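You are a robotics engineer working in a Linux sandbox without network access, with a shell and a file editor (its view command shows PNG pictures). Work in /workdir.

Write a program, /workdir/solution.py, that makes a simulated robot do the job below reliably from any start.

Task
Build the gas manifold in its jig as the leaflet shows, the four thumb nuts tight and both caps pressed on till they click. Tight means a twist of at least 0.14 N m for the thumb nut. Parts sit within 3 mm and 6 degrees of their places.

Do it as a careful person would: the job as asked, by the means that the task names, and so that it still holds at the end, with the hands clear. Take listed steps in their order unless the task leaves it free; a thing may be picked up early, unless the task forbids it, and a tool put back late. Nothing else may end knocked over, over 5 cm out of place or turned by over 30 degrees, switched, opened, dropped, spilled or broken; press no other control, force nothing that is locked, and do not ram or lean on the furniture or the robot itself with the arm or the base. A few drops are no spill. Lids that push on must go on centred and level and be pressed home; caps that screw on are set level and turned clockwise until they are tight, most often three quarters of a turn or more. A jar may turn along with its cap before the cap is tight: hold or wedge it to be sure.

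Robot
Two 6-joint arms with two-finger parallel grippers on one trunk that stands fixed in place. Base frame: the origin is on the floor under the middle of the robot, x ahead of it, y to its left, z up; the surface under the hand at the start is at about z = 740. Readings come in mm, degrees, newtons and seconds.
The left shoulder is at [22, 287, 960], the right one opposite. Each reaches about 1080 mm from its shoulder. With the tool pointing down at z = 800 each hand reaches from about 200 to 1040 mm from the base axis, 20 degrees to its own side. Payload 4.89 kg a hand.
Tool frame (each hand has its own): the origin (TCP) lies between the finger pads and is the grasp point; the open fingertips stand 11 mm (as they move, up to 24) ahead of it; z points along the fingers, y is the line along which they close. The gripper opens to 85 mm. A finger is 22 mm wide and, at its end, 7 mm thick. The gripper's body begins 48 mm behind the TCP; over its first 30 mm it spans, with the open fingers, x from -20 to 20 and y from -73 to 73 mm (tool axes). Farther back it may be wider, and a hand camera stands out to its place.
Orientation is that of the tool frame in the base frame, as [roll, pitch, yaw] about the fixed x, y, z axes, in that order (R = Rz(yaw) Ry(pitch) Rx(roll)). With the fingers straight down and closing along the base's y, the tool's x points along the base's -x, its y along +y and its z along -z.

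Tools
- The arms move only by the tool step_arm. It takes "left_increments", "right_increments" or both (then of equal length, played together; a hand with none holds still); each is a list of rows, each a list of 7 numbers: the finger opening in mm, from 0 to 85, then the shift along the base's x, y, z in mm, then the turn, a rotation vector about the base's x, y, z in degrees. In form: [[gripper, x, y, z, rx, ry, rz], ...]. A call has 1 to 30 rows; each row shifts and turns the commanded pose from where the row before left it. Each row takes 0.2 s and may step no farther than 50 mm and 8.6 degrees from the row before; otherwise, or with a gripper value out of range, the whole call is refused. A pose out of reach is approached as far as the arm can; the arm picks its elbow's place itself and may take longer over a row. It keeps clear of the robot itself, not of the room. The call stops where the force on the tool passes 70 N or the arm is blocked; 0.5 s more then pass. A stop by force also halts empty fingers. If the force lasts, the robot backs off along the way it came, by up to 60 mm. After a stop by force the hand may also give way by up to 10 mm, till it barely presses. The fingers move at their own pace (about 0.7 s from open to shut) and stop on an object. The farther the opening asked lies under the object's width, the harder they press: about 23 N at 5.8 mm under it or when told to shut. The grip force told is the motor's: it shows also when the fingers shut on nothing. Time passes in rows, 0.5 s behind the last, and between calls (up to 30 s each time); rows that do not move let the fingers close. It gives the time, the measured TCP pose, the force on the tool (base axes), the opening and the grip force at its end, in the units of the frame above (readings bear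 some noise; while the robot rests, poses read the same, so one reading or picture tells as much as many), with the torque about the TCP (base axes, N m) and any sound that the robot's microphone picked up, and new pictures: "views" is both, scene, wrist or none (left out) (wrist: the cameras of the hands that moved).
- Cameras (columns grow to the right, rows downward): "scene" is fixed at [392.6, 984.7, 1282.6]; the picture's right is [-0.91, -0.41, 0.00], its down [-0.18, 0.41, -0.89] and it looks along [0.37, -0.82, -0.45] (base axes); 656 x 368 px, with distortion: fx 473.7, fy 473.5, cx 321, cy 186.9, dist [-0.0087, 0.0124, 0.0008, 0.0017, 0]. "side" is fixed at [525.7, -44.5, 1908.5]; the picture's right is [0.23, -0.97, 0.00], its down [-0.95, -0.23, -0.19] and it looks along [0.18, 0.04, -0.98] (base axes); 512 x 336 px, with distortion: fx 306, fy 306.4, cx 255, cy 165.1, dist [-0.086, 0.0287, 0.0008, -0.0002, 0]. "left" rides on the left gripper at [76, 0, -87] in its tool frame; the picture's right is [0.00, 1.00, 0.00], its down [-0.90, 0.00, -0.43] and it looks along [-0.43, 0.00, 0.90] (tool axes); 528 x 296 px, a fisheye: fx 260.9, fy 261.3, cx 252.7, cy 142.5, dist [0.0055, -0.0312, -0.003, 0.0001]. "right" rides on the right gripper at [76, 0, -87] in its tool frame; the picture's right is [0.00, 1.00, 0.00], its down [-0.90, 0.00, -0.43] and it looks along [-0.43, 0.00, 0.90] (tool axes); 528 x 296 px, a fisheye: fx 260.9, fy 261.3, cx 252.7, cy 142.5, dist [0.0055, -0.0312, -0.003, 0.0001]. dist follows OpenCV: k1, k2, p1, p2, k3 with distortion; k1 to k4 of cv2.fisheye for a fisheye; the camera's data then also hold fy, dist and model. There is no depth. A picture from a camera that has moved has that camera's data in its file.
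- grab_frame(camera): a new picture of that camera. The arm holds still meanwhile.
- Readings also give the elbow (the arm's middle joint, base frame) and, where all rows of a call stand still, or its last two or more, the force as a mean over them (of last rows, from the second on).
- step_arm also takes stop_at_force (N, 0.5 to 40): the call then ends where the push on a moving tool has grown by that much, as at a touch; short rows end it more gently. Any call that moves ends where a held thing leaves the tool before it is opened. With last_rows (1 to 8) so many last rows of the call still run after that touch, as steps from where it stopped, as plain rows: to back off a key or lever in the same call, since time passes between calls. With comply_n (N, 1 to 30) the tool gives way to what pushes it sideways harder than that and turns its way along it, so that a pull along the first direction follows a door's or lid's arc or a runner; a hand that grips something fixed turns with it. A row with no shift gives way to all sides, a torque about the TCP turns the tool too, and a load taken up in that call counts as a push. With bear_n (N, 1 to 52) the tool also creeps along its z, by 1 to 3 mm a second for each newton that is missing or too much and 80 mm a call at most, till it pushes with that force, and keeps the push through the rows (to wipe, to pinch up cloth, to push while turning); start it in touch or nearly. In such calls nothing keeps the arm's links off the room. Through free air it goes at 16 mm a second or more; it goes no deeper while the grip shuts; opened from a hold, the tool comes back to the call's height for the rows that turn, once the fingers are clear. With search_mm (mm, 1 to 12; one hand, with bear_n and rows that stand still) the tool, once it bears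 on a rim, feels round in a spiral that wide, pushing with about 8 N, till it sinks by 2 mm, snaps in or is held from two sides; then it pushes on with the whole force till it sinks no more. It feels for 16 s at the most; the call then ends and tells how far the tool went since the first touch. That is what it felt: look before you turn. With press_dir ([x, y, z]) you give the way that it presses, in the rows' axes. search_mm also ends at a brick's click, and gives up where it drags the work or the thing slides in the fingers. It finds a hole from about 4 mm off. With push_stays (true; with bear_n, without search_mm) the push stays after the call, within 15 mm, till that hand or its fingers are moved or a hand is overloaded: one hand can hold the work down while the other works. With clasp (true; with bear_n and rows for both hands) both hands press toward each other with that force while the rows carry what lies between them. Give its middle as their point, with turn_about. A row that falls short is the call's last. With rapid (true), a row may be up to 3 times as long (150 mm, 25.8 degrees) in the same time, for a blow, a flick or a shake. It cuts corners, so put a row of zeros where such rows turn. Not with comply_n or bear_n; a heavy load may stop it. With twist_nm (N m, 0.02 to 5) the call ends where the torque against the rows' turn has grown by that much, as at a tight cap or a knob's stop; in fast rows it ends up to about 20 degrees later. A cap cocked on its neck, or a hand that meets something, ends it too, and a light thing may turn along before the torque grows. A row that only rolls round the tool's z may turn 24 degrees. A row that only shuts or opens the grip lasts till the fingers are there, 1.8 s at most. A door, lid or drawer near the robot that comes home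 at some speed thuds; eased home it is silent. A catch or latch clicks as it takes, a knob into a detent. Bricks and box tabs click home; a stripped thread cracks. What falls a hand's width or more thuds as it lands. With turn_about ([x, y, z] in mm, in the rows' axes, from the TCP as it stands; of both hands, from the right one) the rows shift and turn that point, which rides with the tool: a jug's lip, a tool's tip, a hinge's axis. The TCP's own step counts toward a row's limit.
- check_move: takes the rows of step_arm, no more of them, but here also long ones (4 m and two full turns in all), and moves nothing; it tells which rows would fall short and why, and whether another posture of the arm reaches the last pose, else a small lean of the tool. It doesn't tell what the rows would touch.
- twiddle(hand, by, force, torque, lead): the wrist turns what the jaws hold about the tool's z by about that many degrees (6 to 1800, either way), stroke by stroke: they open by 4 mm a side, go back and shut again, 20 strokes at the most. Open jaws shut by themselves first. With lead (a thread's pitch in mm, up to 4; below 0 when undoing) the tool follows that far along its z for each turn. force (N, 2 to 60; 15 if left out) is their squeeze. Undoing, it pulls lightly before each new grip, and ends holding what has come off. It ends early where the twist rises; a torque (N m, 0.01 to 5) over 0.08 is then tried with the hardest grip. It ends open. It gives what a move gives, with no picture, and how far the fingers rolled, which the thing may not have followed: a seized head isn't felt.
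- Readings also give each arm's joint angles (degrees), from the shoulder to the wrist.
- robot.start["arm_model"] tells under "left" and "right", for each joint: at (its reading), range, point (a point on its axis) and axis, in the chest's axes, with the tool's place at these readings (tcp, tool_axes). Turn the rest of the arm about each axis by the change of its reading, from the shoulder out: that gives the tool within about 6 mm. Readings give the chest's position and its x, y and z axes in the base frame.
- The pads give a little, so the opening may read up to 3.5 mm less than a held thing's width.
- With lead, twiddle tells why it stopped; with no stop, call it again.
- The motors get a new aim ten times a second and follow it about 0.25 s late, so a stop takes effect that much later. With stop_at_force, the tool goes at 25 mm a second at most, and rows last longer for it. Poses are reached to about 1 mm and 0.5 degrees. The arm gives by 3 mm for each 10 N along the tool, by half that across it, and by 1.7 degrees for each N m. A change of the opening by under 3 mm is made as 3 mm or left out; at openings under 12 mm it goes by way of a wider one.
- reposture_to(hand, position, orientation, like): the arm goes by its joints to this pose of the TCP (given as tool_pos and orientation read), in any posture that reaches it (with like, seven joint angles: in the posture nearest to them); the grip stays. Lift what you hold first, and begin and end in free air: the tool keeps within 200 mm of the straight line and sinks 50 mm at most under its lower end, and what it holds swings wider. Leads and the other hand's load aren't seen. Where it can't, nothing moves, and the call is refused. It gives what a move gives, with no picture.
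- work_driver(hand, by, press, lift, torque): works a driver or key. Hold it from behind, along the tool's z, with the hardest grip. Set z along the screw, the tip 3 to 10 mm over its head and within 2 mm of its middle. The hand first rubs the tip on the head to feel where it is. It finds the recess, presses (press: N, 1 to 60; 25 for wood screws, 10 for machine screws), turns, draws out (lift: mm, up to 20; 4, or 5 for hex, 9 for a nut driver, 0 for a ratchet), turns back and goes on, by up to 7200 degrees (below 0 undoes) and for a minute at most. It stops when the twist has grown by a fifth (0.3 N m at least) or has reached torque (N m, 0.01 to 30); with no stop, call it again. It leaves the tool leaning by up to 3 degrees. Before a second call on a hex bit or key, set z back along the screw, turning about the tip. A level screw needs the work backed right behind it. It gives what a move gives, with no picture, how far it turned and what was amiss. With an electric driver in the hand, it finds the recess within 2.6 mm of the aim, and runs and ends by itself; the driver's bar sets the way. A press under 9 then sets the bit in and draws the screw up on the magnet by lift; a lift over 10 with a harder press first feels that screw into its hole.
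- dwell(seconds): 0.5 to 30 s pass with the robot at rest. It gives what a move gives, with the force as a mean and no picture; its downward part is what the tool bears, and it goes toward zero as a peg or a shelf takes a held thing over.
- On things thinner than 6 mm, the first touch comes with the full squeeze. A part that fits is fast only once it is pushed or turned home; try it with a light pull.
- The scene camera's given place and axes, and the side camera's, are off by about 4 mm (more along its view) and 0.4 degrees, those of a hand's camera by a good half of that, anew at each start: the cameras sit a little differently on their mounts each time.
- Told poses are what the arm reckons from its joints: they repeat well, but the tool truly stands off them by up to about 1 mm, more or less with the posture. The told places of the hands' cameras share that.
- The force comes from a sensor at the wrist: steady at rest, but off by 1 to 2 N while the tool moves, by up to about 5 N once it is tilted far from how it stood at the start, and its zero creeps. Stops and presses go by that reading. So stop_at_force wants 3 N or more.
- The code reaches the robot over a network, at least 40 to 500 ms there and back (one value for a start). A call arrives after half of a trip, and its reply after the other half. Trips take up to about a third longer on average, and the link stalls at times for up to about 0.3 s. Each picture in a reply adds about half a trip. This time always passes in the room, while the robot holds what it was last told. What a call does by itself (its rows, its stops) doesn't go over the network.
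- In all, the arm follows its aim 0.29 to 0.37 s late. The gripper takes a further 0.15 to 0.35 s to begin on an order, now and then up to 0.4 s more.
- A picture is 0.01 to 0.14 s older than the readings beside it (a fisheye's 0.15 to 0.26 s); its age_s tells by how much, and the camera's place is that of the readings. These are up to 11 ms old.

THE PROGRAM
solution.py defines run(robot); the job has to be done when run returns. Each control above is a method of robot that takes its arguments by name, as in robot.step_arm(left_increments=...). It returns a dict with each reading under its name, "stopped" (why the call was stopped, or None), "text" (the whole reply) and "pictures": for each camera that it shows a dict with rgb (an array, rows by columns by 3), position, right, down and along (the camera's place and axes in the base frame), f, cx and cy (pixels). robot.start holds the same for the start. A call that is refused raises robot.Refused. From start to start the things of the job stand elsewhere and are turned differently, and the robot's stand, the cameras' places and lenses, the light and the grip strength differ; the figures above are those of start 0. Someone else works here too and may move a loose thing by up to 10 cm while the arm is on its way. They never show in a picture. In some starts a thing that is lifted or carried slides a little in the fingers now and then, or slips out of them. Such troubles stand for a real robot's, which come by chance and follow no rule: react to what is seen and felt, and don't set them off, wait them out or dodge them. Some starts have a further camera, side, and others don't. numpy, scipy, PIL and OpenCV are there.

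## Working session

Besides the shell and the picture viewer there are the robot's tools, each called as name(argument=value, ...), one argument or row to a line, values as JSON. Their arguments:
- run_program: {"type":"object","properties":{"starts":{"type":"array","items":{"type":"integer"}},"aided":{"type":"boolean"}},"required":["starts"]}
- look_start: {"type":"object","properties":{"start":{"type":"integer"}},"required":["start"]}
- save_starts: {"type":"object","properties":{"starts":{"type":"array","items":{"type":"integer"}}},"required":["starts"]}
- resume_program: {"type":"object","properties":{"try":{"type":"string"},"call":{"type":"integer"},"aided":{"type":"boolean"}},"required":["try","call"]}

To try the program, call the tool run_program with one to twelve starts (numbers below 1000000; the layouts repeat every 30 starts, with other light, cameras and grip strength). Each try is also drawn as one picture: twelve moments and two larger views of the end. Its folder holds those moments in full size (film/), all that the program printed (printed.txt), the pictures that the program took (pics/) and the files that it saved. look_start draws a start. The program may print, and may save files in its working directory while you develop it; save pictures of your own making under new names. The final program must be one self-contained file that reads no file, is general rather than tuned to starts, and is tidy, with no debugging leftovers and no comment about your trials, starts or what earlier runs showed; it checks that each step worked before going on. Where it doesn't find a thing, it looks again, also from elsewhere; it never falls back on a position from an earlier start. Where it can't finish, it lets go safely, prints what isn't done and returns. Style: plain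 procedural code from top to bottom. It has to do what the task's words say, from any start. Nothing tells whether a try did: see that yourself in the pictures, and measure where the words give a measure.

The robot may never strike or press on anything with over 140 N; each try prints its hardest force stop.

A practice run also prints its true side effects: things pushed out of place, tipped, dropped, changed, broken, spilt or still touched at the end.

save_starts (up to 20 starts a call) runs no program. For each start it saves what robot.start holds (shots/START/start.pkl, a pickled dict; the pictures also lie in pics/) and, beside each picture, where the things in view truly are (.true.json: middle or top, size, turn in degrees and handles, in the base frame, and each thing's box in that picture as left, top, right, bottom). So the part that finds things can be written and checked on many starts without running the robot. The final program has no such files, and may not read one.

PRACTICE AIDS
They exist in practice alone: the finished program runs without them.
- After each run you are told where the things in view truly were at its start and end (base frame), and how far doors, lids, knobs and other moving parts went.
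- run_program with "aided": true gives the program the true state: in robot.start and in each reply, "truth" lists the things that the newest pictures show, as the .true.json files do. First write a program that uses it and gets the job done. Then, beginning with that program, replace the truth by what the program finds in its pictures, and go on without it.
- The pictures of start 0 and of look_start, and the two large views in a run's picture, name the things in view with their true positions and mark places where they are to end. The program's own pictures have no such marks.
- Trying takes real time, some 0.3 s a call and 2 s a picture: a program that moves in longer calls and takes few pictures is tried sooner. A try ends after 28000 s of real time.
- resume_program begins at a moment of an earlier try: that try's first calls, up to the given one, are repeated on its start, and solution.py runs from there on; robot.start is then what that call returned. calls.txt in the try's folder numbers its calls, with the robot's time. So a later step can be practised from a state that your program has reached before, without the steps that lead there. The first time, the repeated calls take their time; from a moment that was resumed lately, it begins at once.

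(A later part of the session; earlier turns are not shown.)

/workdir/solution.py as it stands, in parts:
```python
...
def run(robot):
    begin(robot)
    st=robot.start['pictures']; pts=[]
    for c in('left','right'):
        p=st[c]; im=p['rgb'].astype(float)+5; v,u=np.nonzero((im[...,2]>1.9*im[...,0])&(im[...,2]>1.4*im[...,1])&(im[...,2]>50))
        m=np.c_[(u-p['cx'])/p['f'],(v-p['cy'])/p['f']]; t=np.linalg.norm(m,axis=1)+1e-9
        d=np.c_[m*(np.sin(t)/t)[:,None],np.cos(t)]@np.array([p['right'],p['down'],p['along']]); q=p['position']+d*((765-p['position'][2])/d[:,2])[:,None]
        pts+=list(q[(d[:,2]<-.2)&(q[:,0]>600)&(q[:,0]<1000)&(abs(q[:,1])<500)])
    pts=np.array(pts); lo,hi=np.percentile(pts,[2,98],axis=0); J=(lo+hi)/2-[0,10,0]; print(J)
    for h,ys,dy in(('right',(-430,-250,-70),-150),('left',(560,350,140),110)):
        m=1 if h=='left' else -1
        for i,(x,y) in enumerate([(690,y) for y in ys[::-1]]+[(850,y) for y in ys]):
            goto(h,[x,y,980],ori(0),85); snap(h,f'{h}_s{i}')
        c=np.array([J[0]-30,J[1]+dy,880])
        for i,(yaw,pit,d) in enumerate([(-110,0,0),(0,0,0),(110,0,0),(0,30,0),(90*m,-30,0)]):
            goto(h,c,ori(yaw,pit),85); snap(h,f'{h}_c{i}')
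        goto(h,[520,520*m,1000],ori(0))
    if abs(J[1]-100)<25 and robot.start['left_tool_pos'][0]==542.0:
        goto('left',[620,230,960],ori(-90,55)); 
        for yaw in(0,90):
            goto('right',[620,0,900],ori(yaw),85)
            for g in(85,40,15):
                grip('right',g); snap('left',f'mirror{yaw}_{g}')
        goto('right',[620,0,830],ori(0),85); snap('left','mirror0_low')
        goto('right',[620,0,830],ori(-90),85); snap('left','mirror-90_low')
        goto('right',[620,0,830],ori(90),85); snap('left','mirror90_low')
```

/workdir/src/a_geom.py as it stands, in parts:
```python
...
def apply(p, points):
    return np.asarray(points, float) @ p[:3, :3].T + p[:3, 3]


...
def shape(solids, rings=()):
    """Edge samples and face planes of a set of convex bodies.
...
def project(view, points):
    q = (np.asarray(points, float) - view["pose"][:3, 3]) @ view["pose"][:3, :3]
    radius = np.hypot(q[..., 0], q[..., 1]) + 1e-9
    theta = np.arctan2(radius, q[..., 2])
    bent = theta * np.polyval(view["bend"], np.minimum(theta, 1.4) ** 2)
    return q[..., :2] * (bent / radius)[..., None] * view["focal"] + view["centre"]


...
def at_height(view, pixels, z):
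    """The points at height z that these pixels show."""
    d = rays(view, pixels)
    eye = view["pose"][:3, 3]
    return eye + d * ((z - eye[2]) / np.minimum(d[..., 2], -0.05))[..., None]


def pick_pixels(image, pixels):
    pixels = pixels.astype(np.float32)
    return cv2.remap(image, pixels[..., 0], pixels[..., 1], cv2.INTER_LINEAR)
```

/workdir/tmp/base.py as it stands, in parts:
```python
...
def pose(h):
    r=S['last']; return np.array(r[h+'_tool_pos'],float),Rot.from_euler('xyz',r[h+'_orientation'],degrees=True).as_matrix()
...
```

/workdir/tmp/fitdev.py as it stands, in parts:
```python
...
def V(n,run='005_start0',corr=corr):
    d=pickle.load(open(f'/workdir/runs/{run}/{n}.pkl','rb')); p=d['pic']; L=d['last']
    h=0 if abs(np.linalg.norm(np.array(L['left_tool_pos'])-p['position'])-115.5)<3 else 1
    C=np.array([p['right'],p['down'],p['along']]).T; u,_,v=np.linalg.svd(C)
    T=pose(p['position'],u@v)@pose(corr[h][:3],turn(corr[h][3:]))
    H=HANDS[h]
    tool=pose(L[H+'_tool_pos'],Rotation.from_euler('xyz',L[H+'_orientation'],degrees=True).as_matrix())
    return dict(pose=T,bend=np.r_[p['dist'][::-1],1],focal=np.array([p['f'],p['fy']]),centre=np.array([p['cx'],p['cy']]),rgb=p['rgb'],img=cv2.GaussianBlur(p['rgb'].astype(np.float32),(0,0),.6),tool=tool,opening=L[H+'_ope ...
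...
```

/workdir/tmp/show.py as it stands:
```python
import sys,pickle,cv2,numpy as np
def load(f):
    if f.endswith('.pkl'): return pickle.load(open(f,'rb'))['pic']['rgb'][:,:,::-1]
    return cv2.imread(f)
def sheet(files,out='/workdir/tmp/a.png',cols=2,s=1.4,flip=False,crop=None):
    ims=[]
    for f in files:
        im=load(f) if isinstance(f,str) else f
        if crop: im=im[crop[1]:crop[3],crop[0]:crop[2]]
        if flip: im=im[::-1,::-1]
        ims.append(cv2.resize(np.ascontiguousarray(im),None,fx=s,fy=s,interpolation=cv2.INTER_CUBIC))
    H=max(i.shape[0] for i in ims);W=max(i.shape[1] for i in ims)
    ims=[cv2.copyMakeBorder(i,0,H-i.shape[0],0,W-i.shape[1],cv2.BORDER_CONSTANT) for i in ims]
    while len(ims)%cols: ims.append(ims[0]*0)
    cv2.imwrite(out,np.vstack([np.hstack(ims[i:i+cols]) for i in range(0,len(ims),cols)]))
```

View /workdir/tmp/a.png

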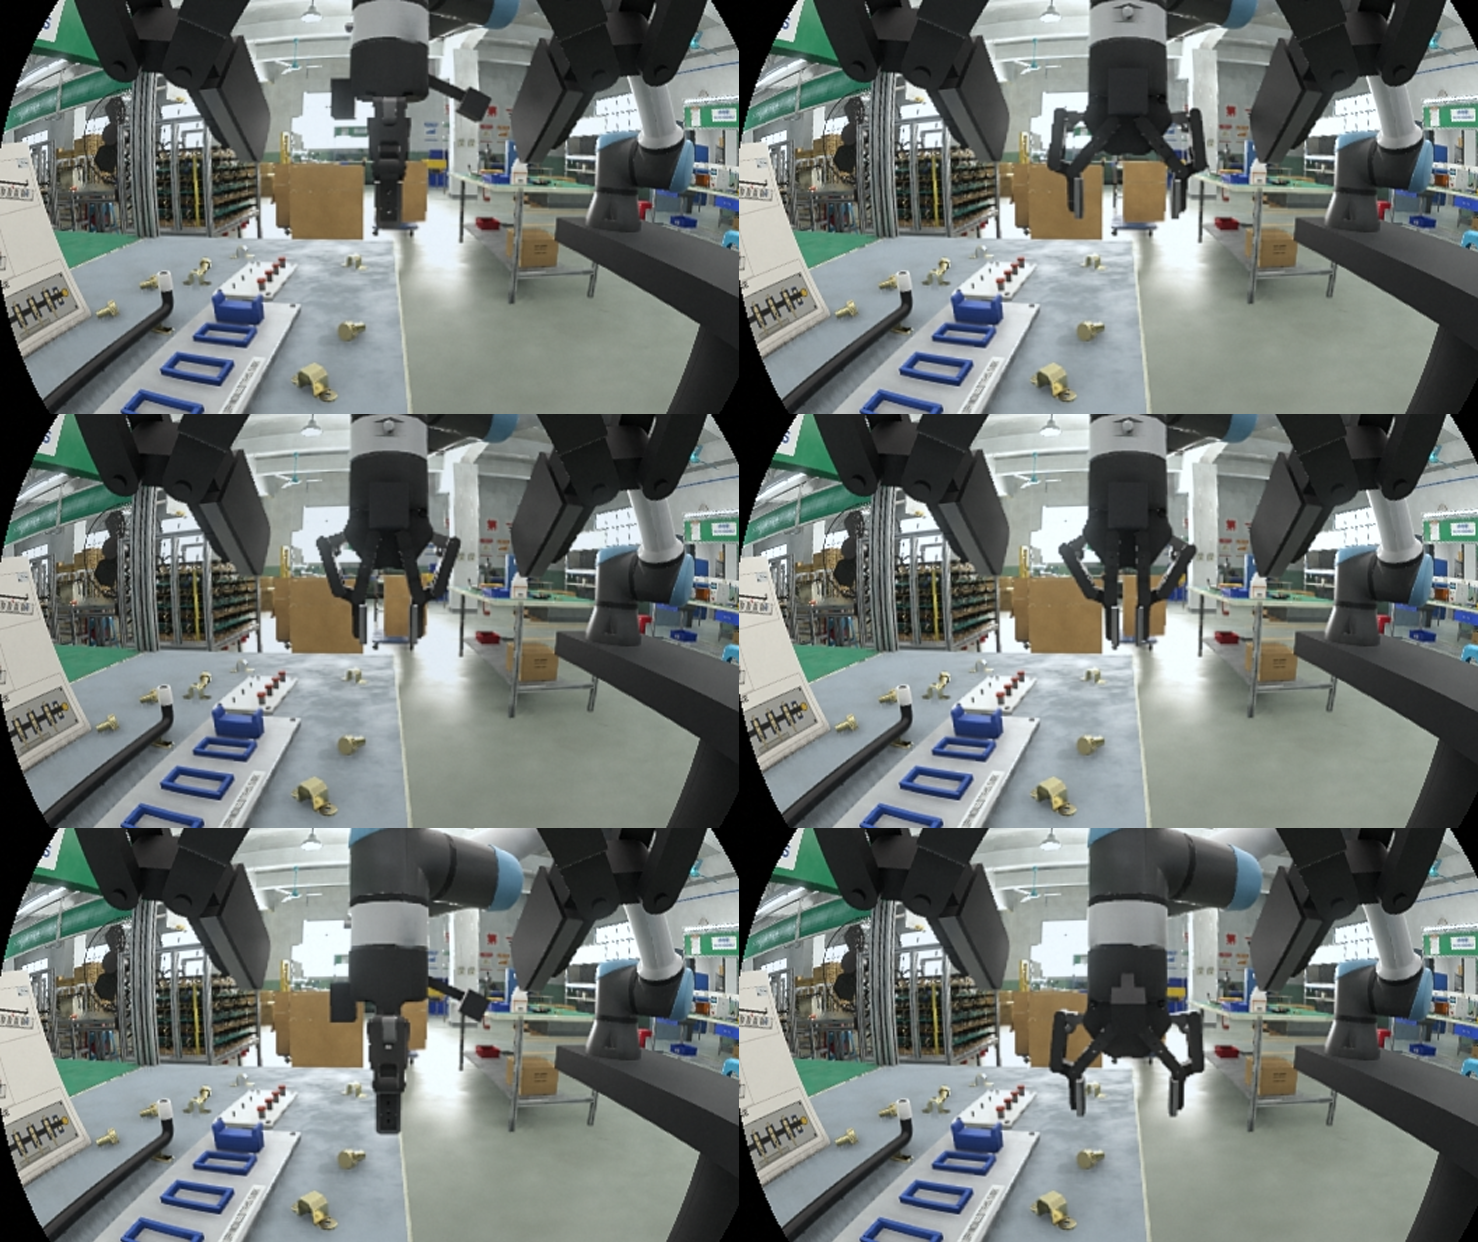

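View /workdir/tmp/b.png

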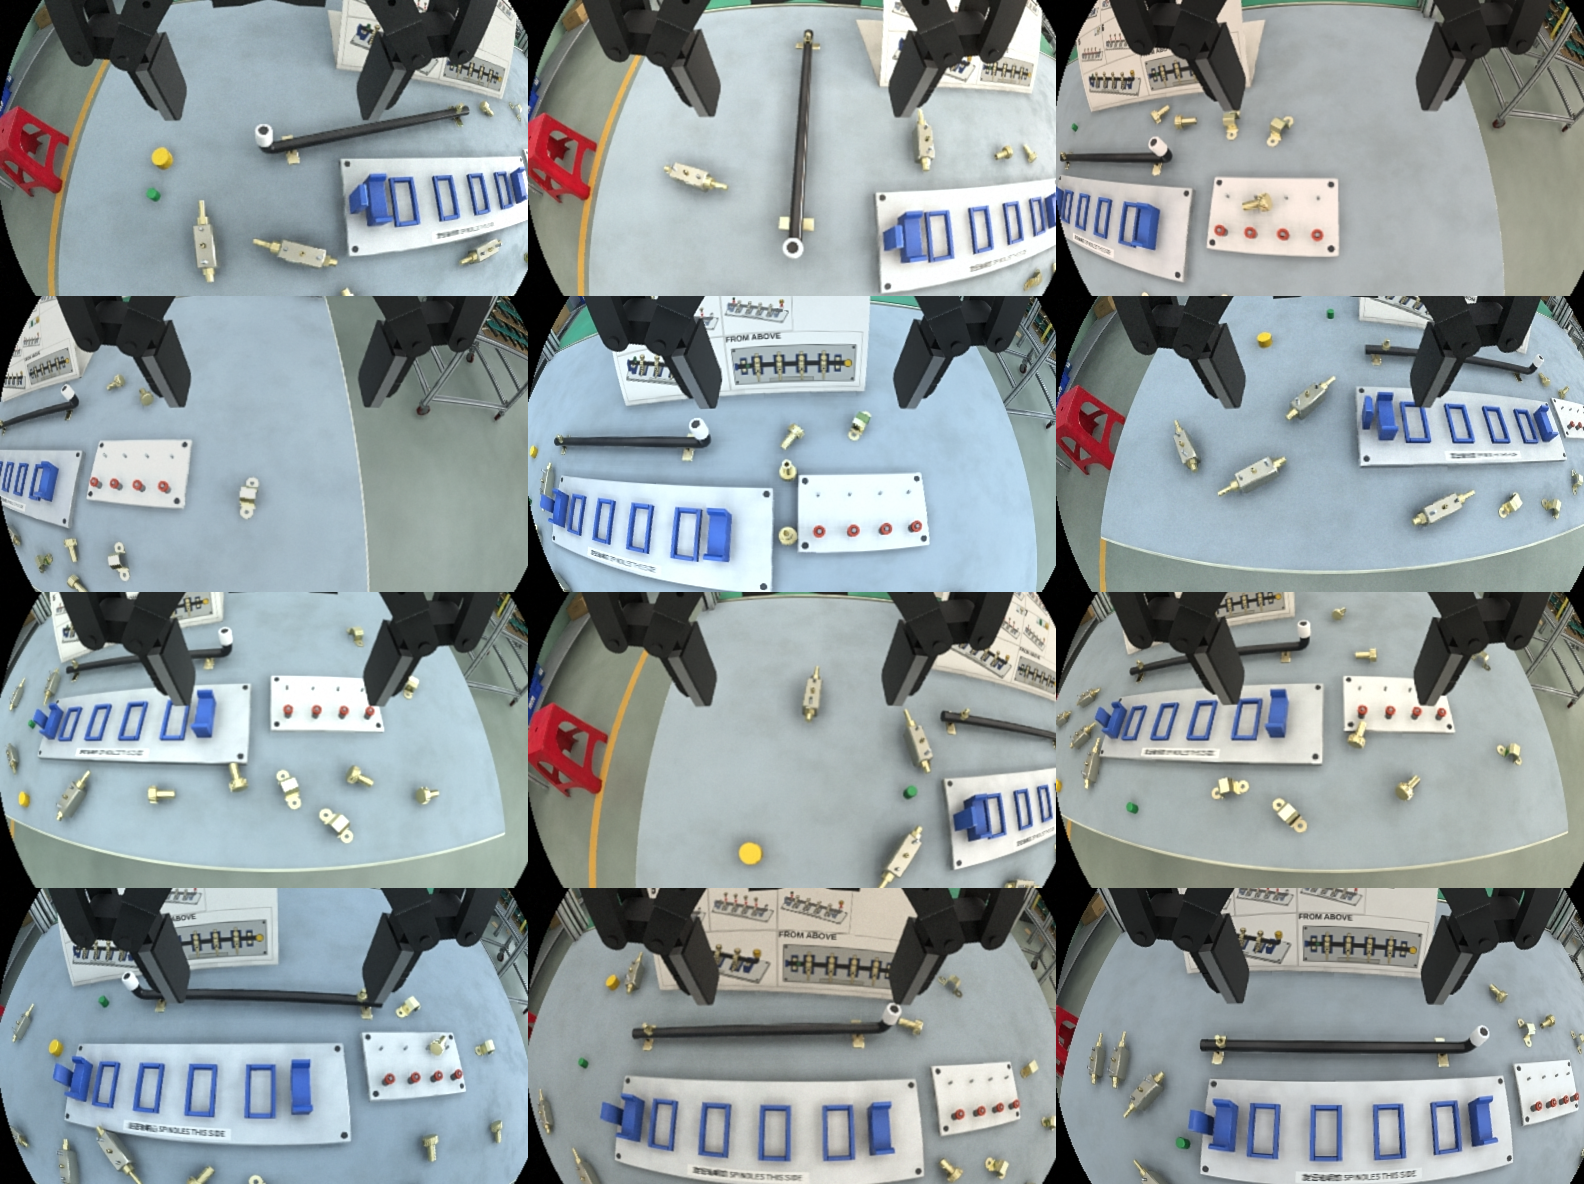

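```bash
cd /workdir/tmp; cat > grip.py <<'EOF'
from fitdev import *
from show import sheet
ims=[]
for n in['mirror0_85','mirror0_low','mirror90_85','mirror90_40','mirror90_15','mirror-90_low']:
    d=pickle.load(open(f'/workdir/runs/013_start0/{n}.pkl','rb')); L=d['last']; v=V(n,'013_start0')
    T=pose(L['right_tool_pos'],Rotation.from_euler('xyz',L['right_orientation'],degrees=True).as_matrix())
    s=2.4; a=np.arange(-110,110,1/s); z=np.arange(-240,40,1/s); A,Z=np.meshgrid(a,z)
    P=np.stack([A,0*A,Z] if n.startswith('mirror0') else [0*A,A,Z],-1)
    im=pick_pixels(v['rgb'],project(v,apply(T,P)))[:,:,::-1]; im=(255*(im/255.)**.55).astype(np.uint8).copy()
    for x in range(-100,101,20):
        u=int((x+110)*s); cv2.line(im,(u,0),(u,im.shape[0]),(0,0,255) if x==0 else (0,200,255),1); cv2.putText(im,str(x),(u-12,im.shape[0]-5),0,.4,(255,0,0),1)
    for y in range(-240,41,20):
        u=int((y+240)*s); cv2.line(im,(0,u),(im.shape[1],u),(0,0,255) if y==0 else (0,200,255),1); cv2.putText(im,str(y),(0,u-2),0,.4,(255,0,0),1)
    ims.append(im)
sheet(ims,'a.png',3,1)
EOF
python grip.py
```

```text
(no output)
```

View /workdir/tmp/a.png

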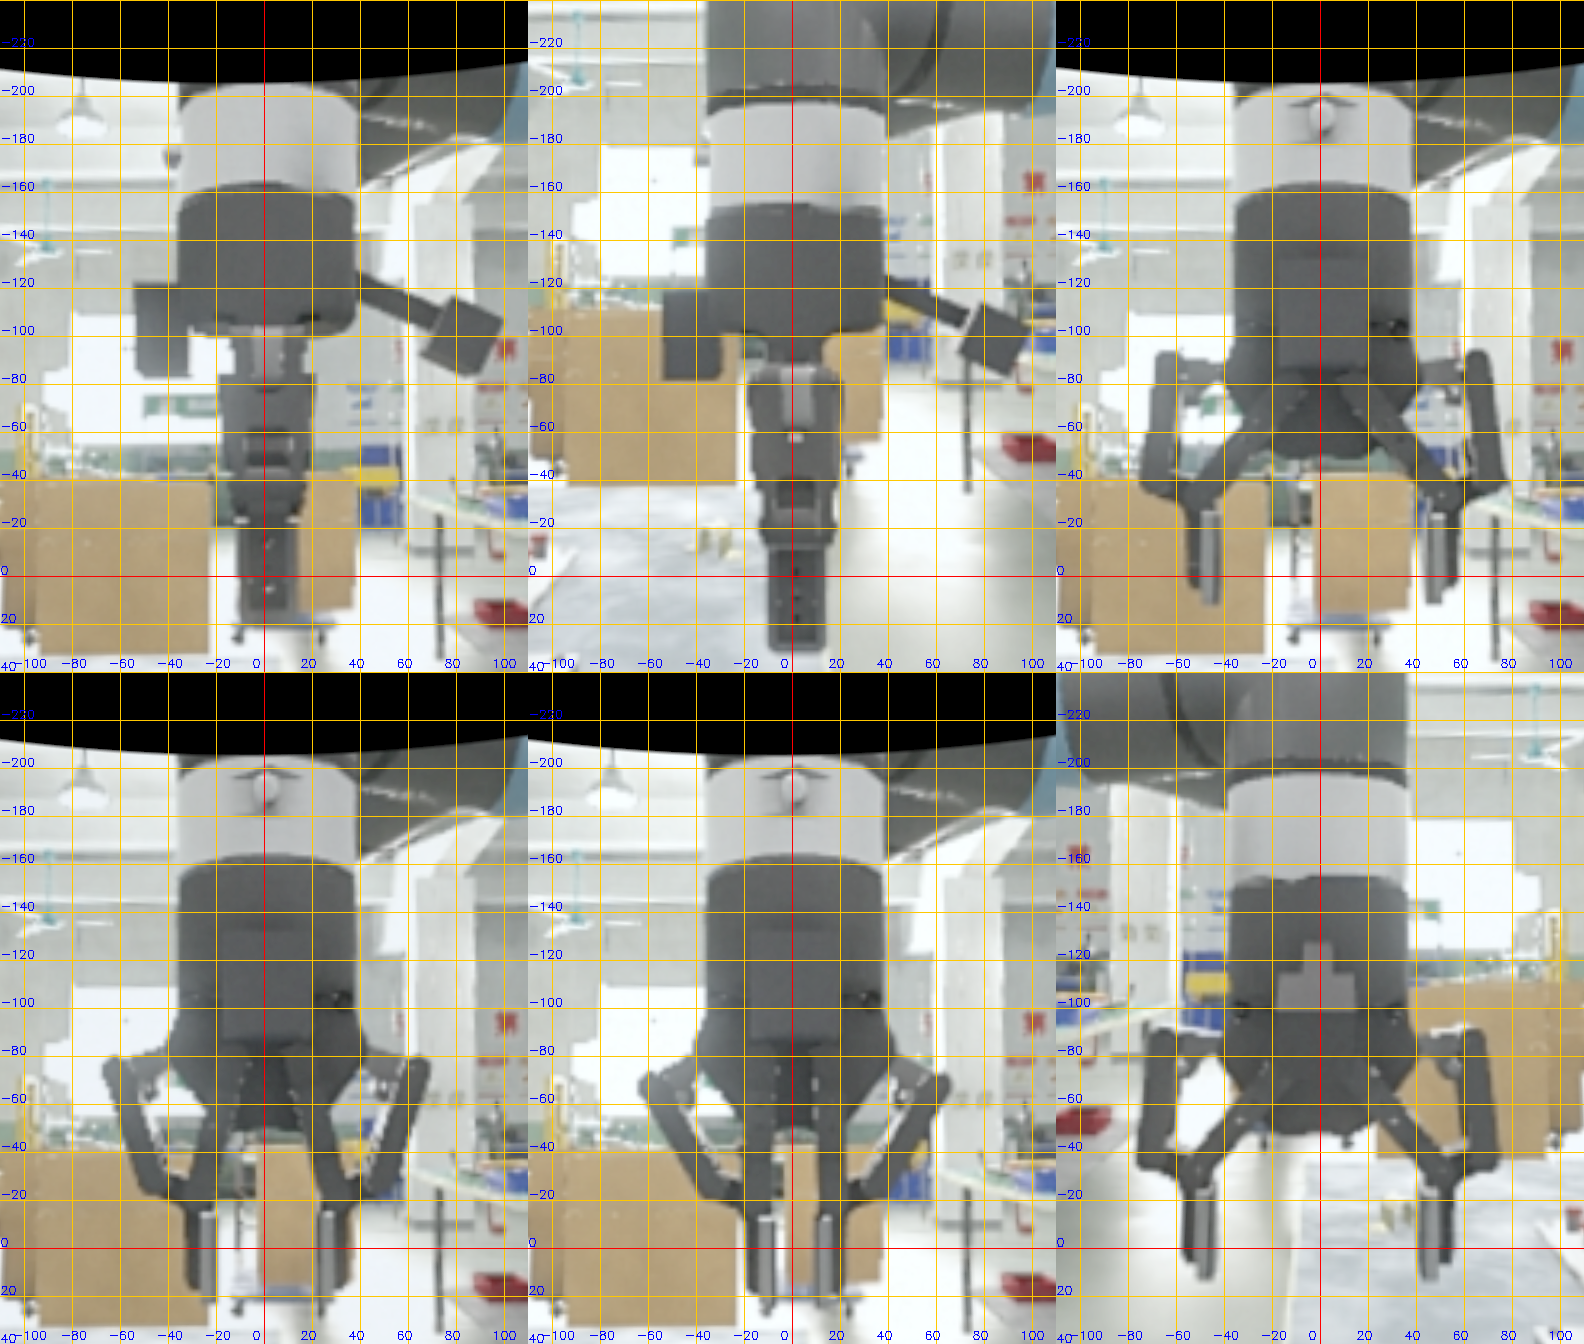

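```bash
cd /workdir/tmp; cat > feat.py <<'EOF'
from fitdev import *
from show import sheet
ims=[]
Z=np.zeros((2,6))
for i,n in zip([9,11,18,28,20],['right_s4','right_c1','right_s1','left_s5','left_c3']):
    v=V(n,'013_start%d'%i,Z); H,W=v['rgb'].shape[:2]
    px=np.stack(np.meshgrid(np.arange(W),np.arange(H)),-1); g=at_height(v,px,740)
    l=np.log(v['img']+12); ok=(g[...,0]>620)&(g[...,0]<1040)&(abs(g[...,1]-70)<540)&(v['img'].mean(2)>60)
    w=l[...,0]-l[...,2]
    t=np.median(l[ok&(w<np.percentile(w[ok],60))],0); print(np.exp(t)-12)
    l=l-t
    f=lambda a:cv2.applyColorMap(np.clip(a*255,0,255).astype(np.uint8),cv2.COLORMAP_TURBO)
    ims+=[v['rgb'][::-1,::-1,::-1],f(((l[...,0]+l[...,1])/2-l[...,2]+.2)/1.0)[::-1,::-1],f((l.mean(2)+1)/1.6)[::-1,::-1]]
sheet(ims,'a.png',3,1)
EOF
python feat.py
```

```text
[172.83 178.33 179.41]
[151.7  177.55 198.28]
[170.97 194.59 204.43]
[143.69 151.97 154.42]
[164.86 175.03 180.76]
```

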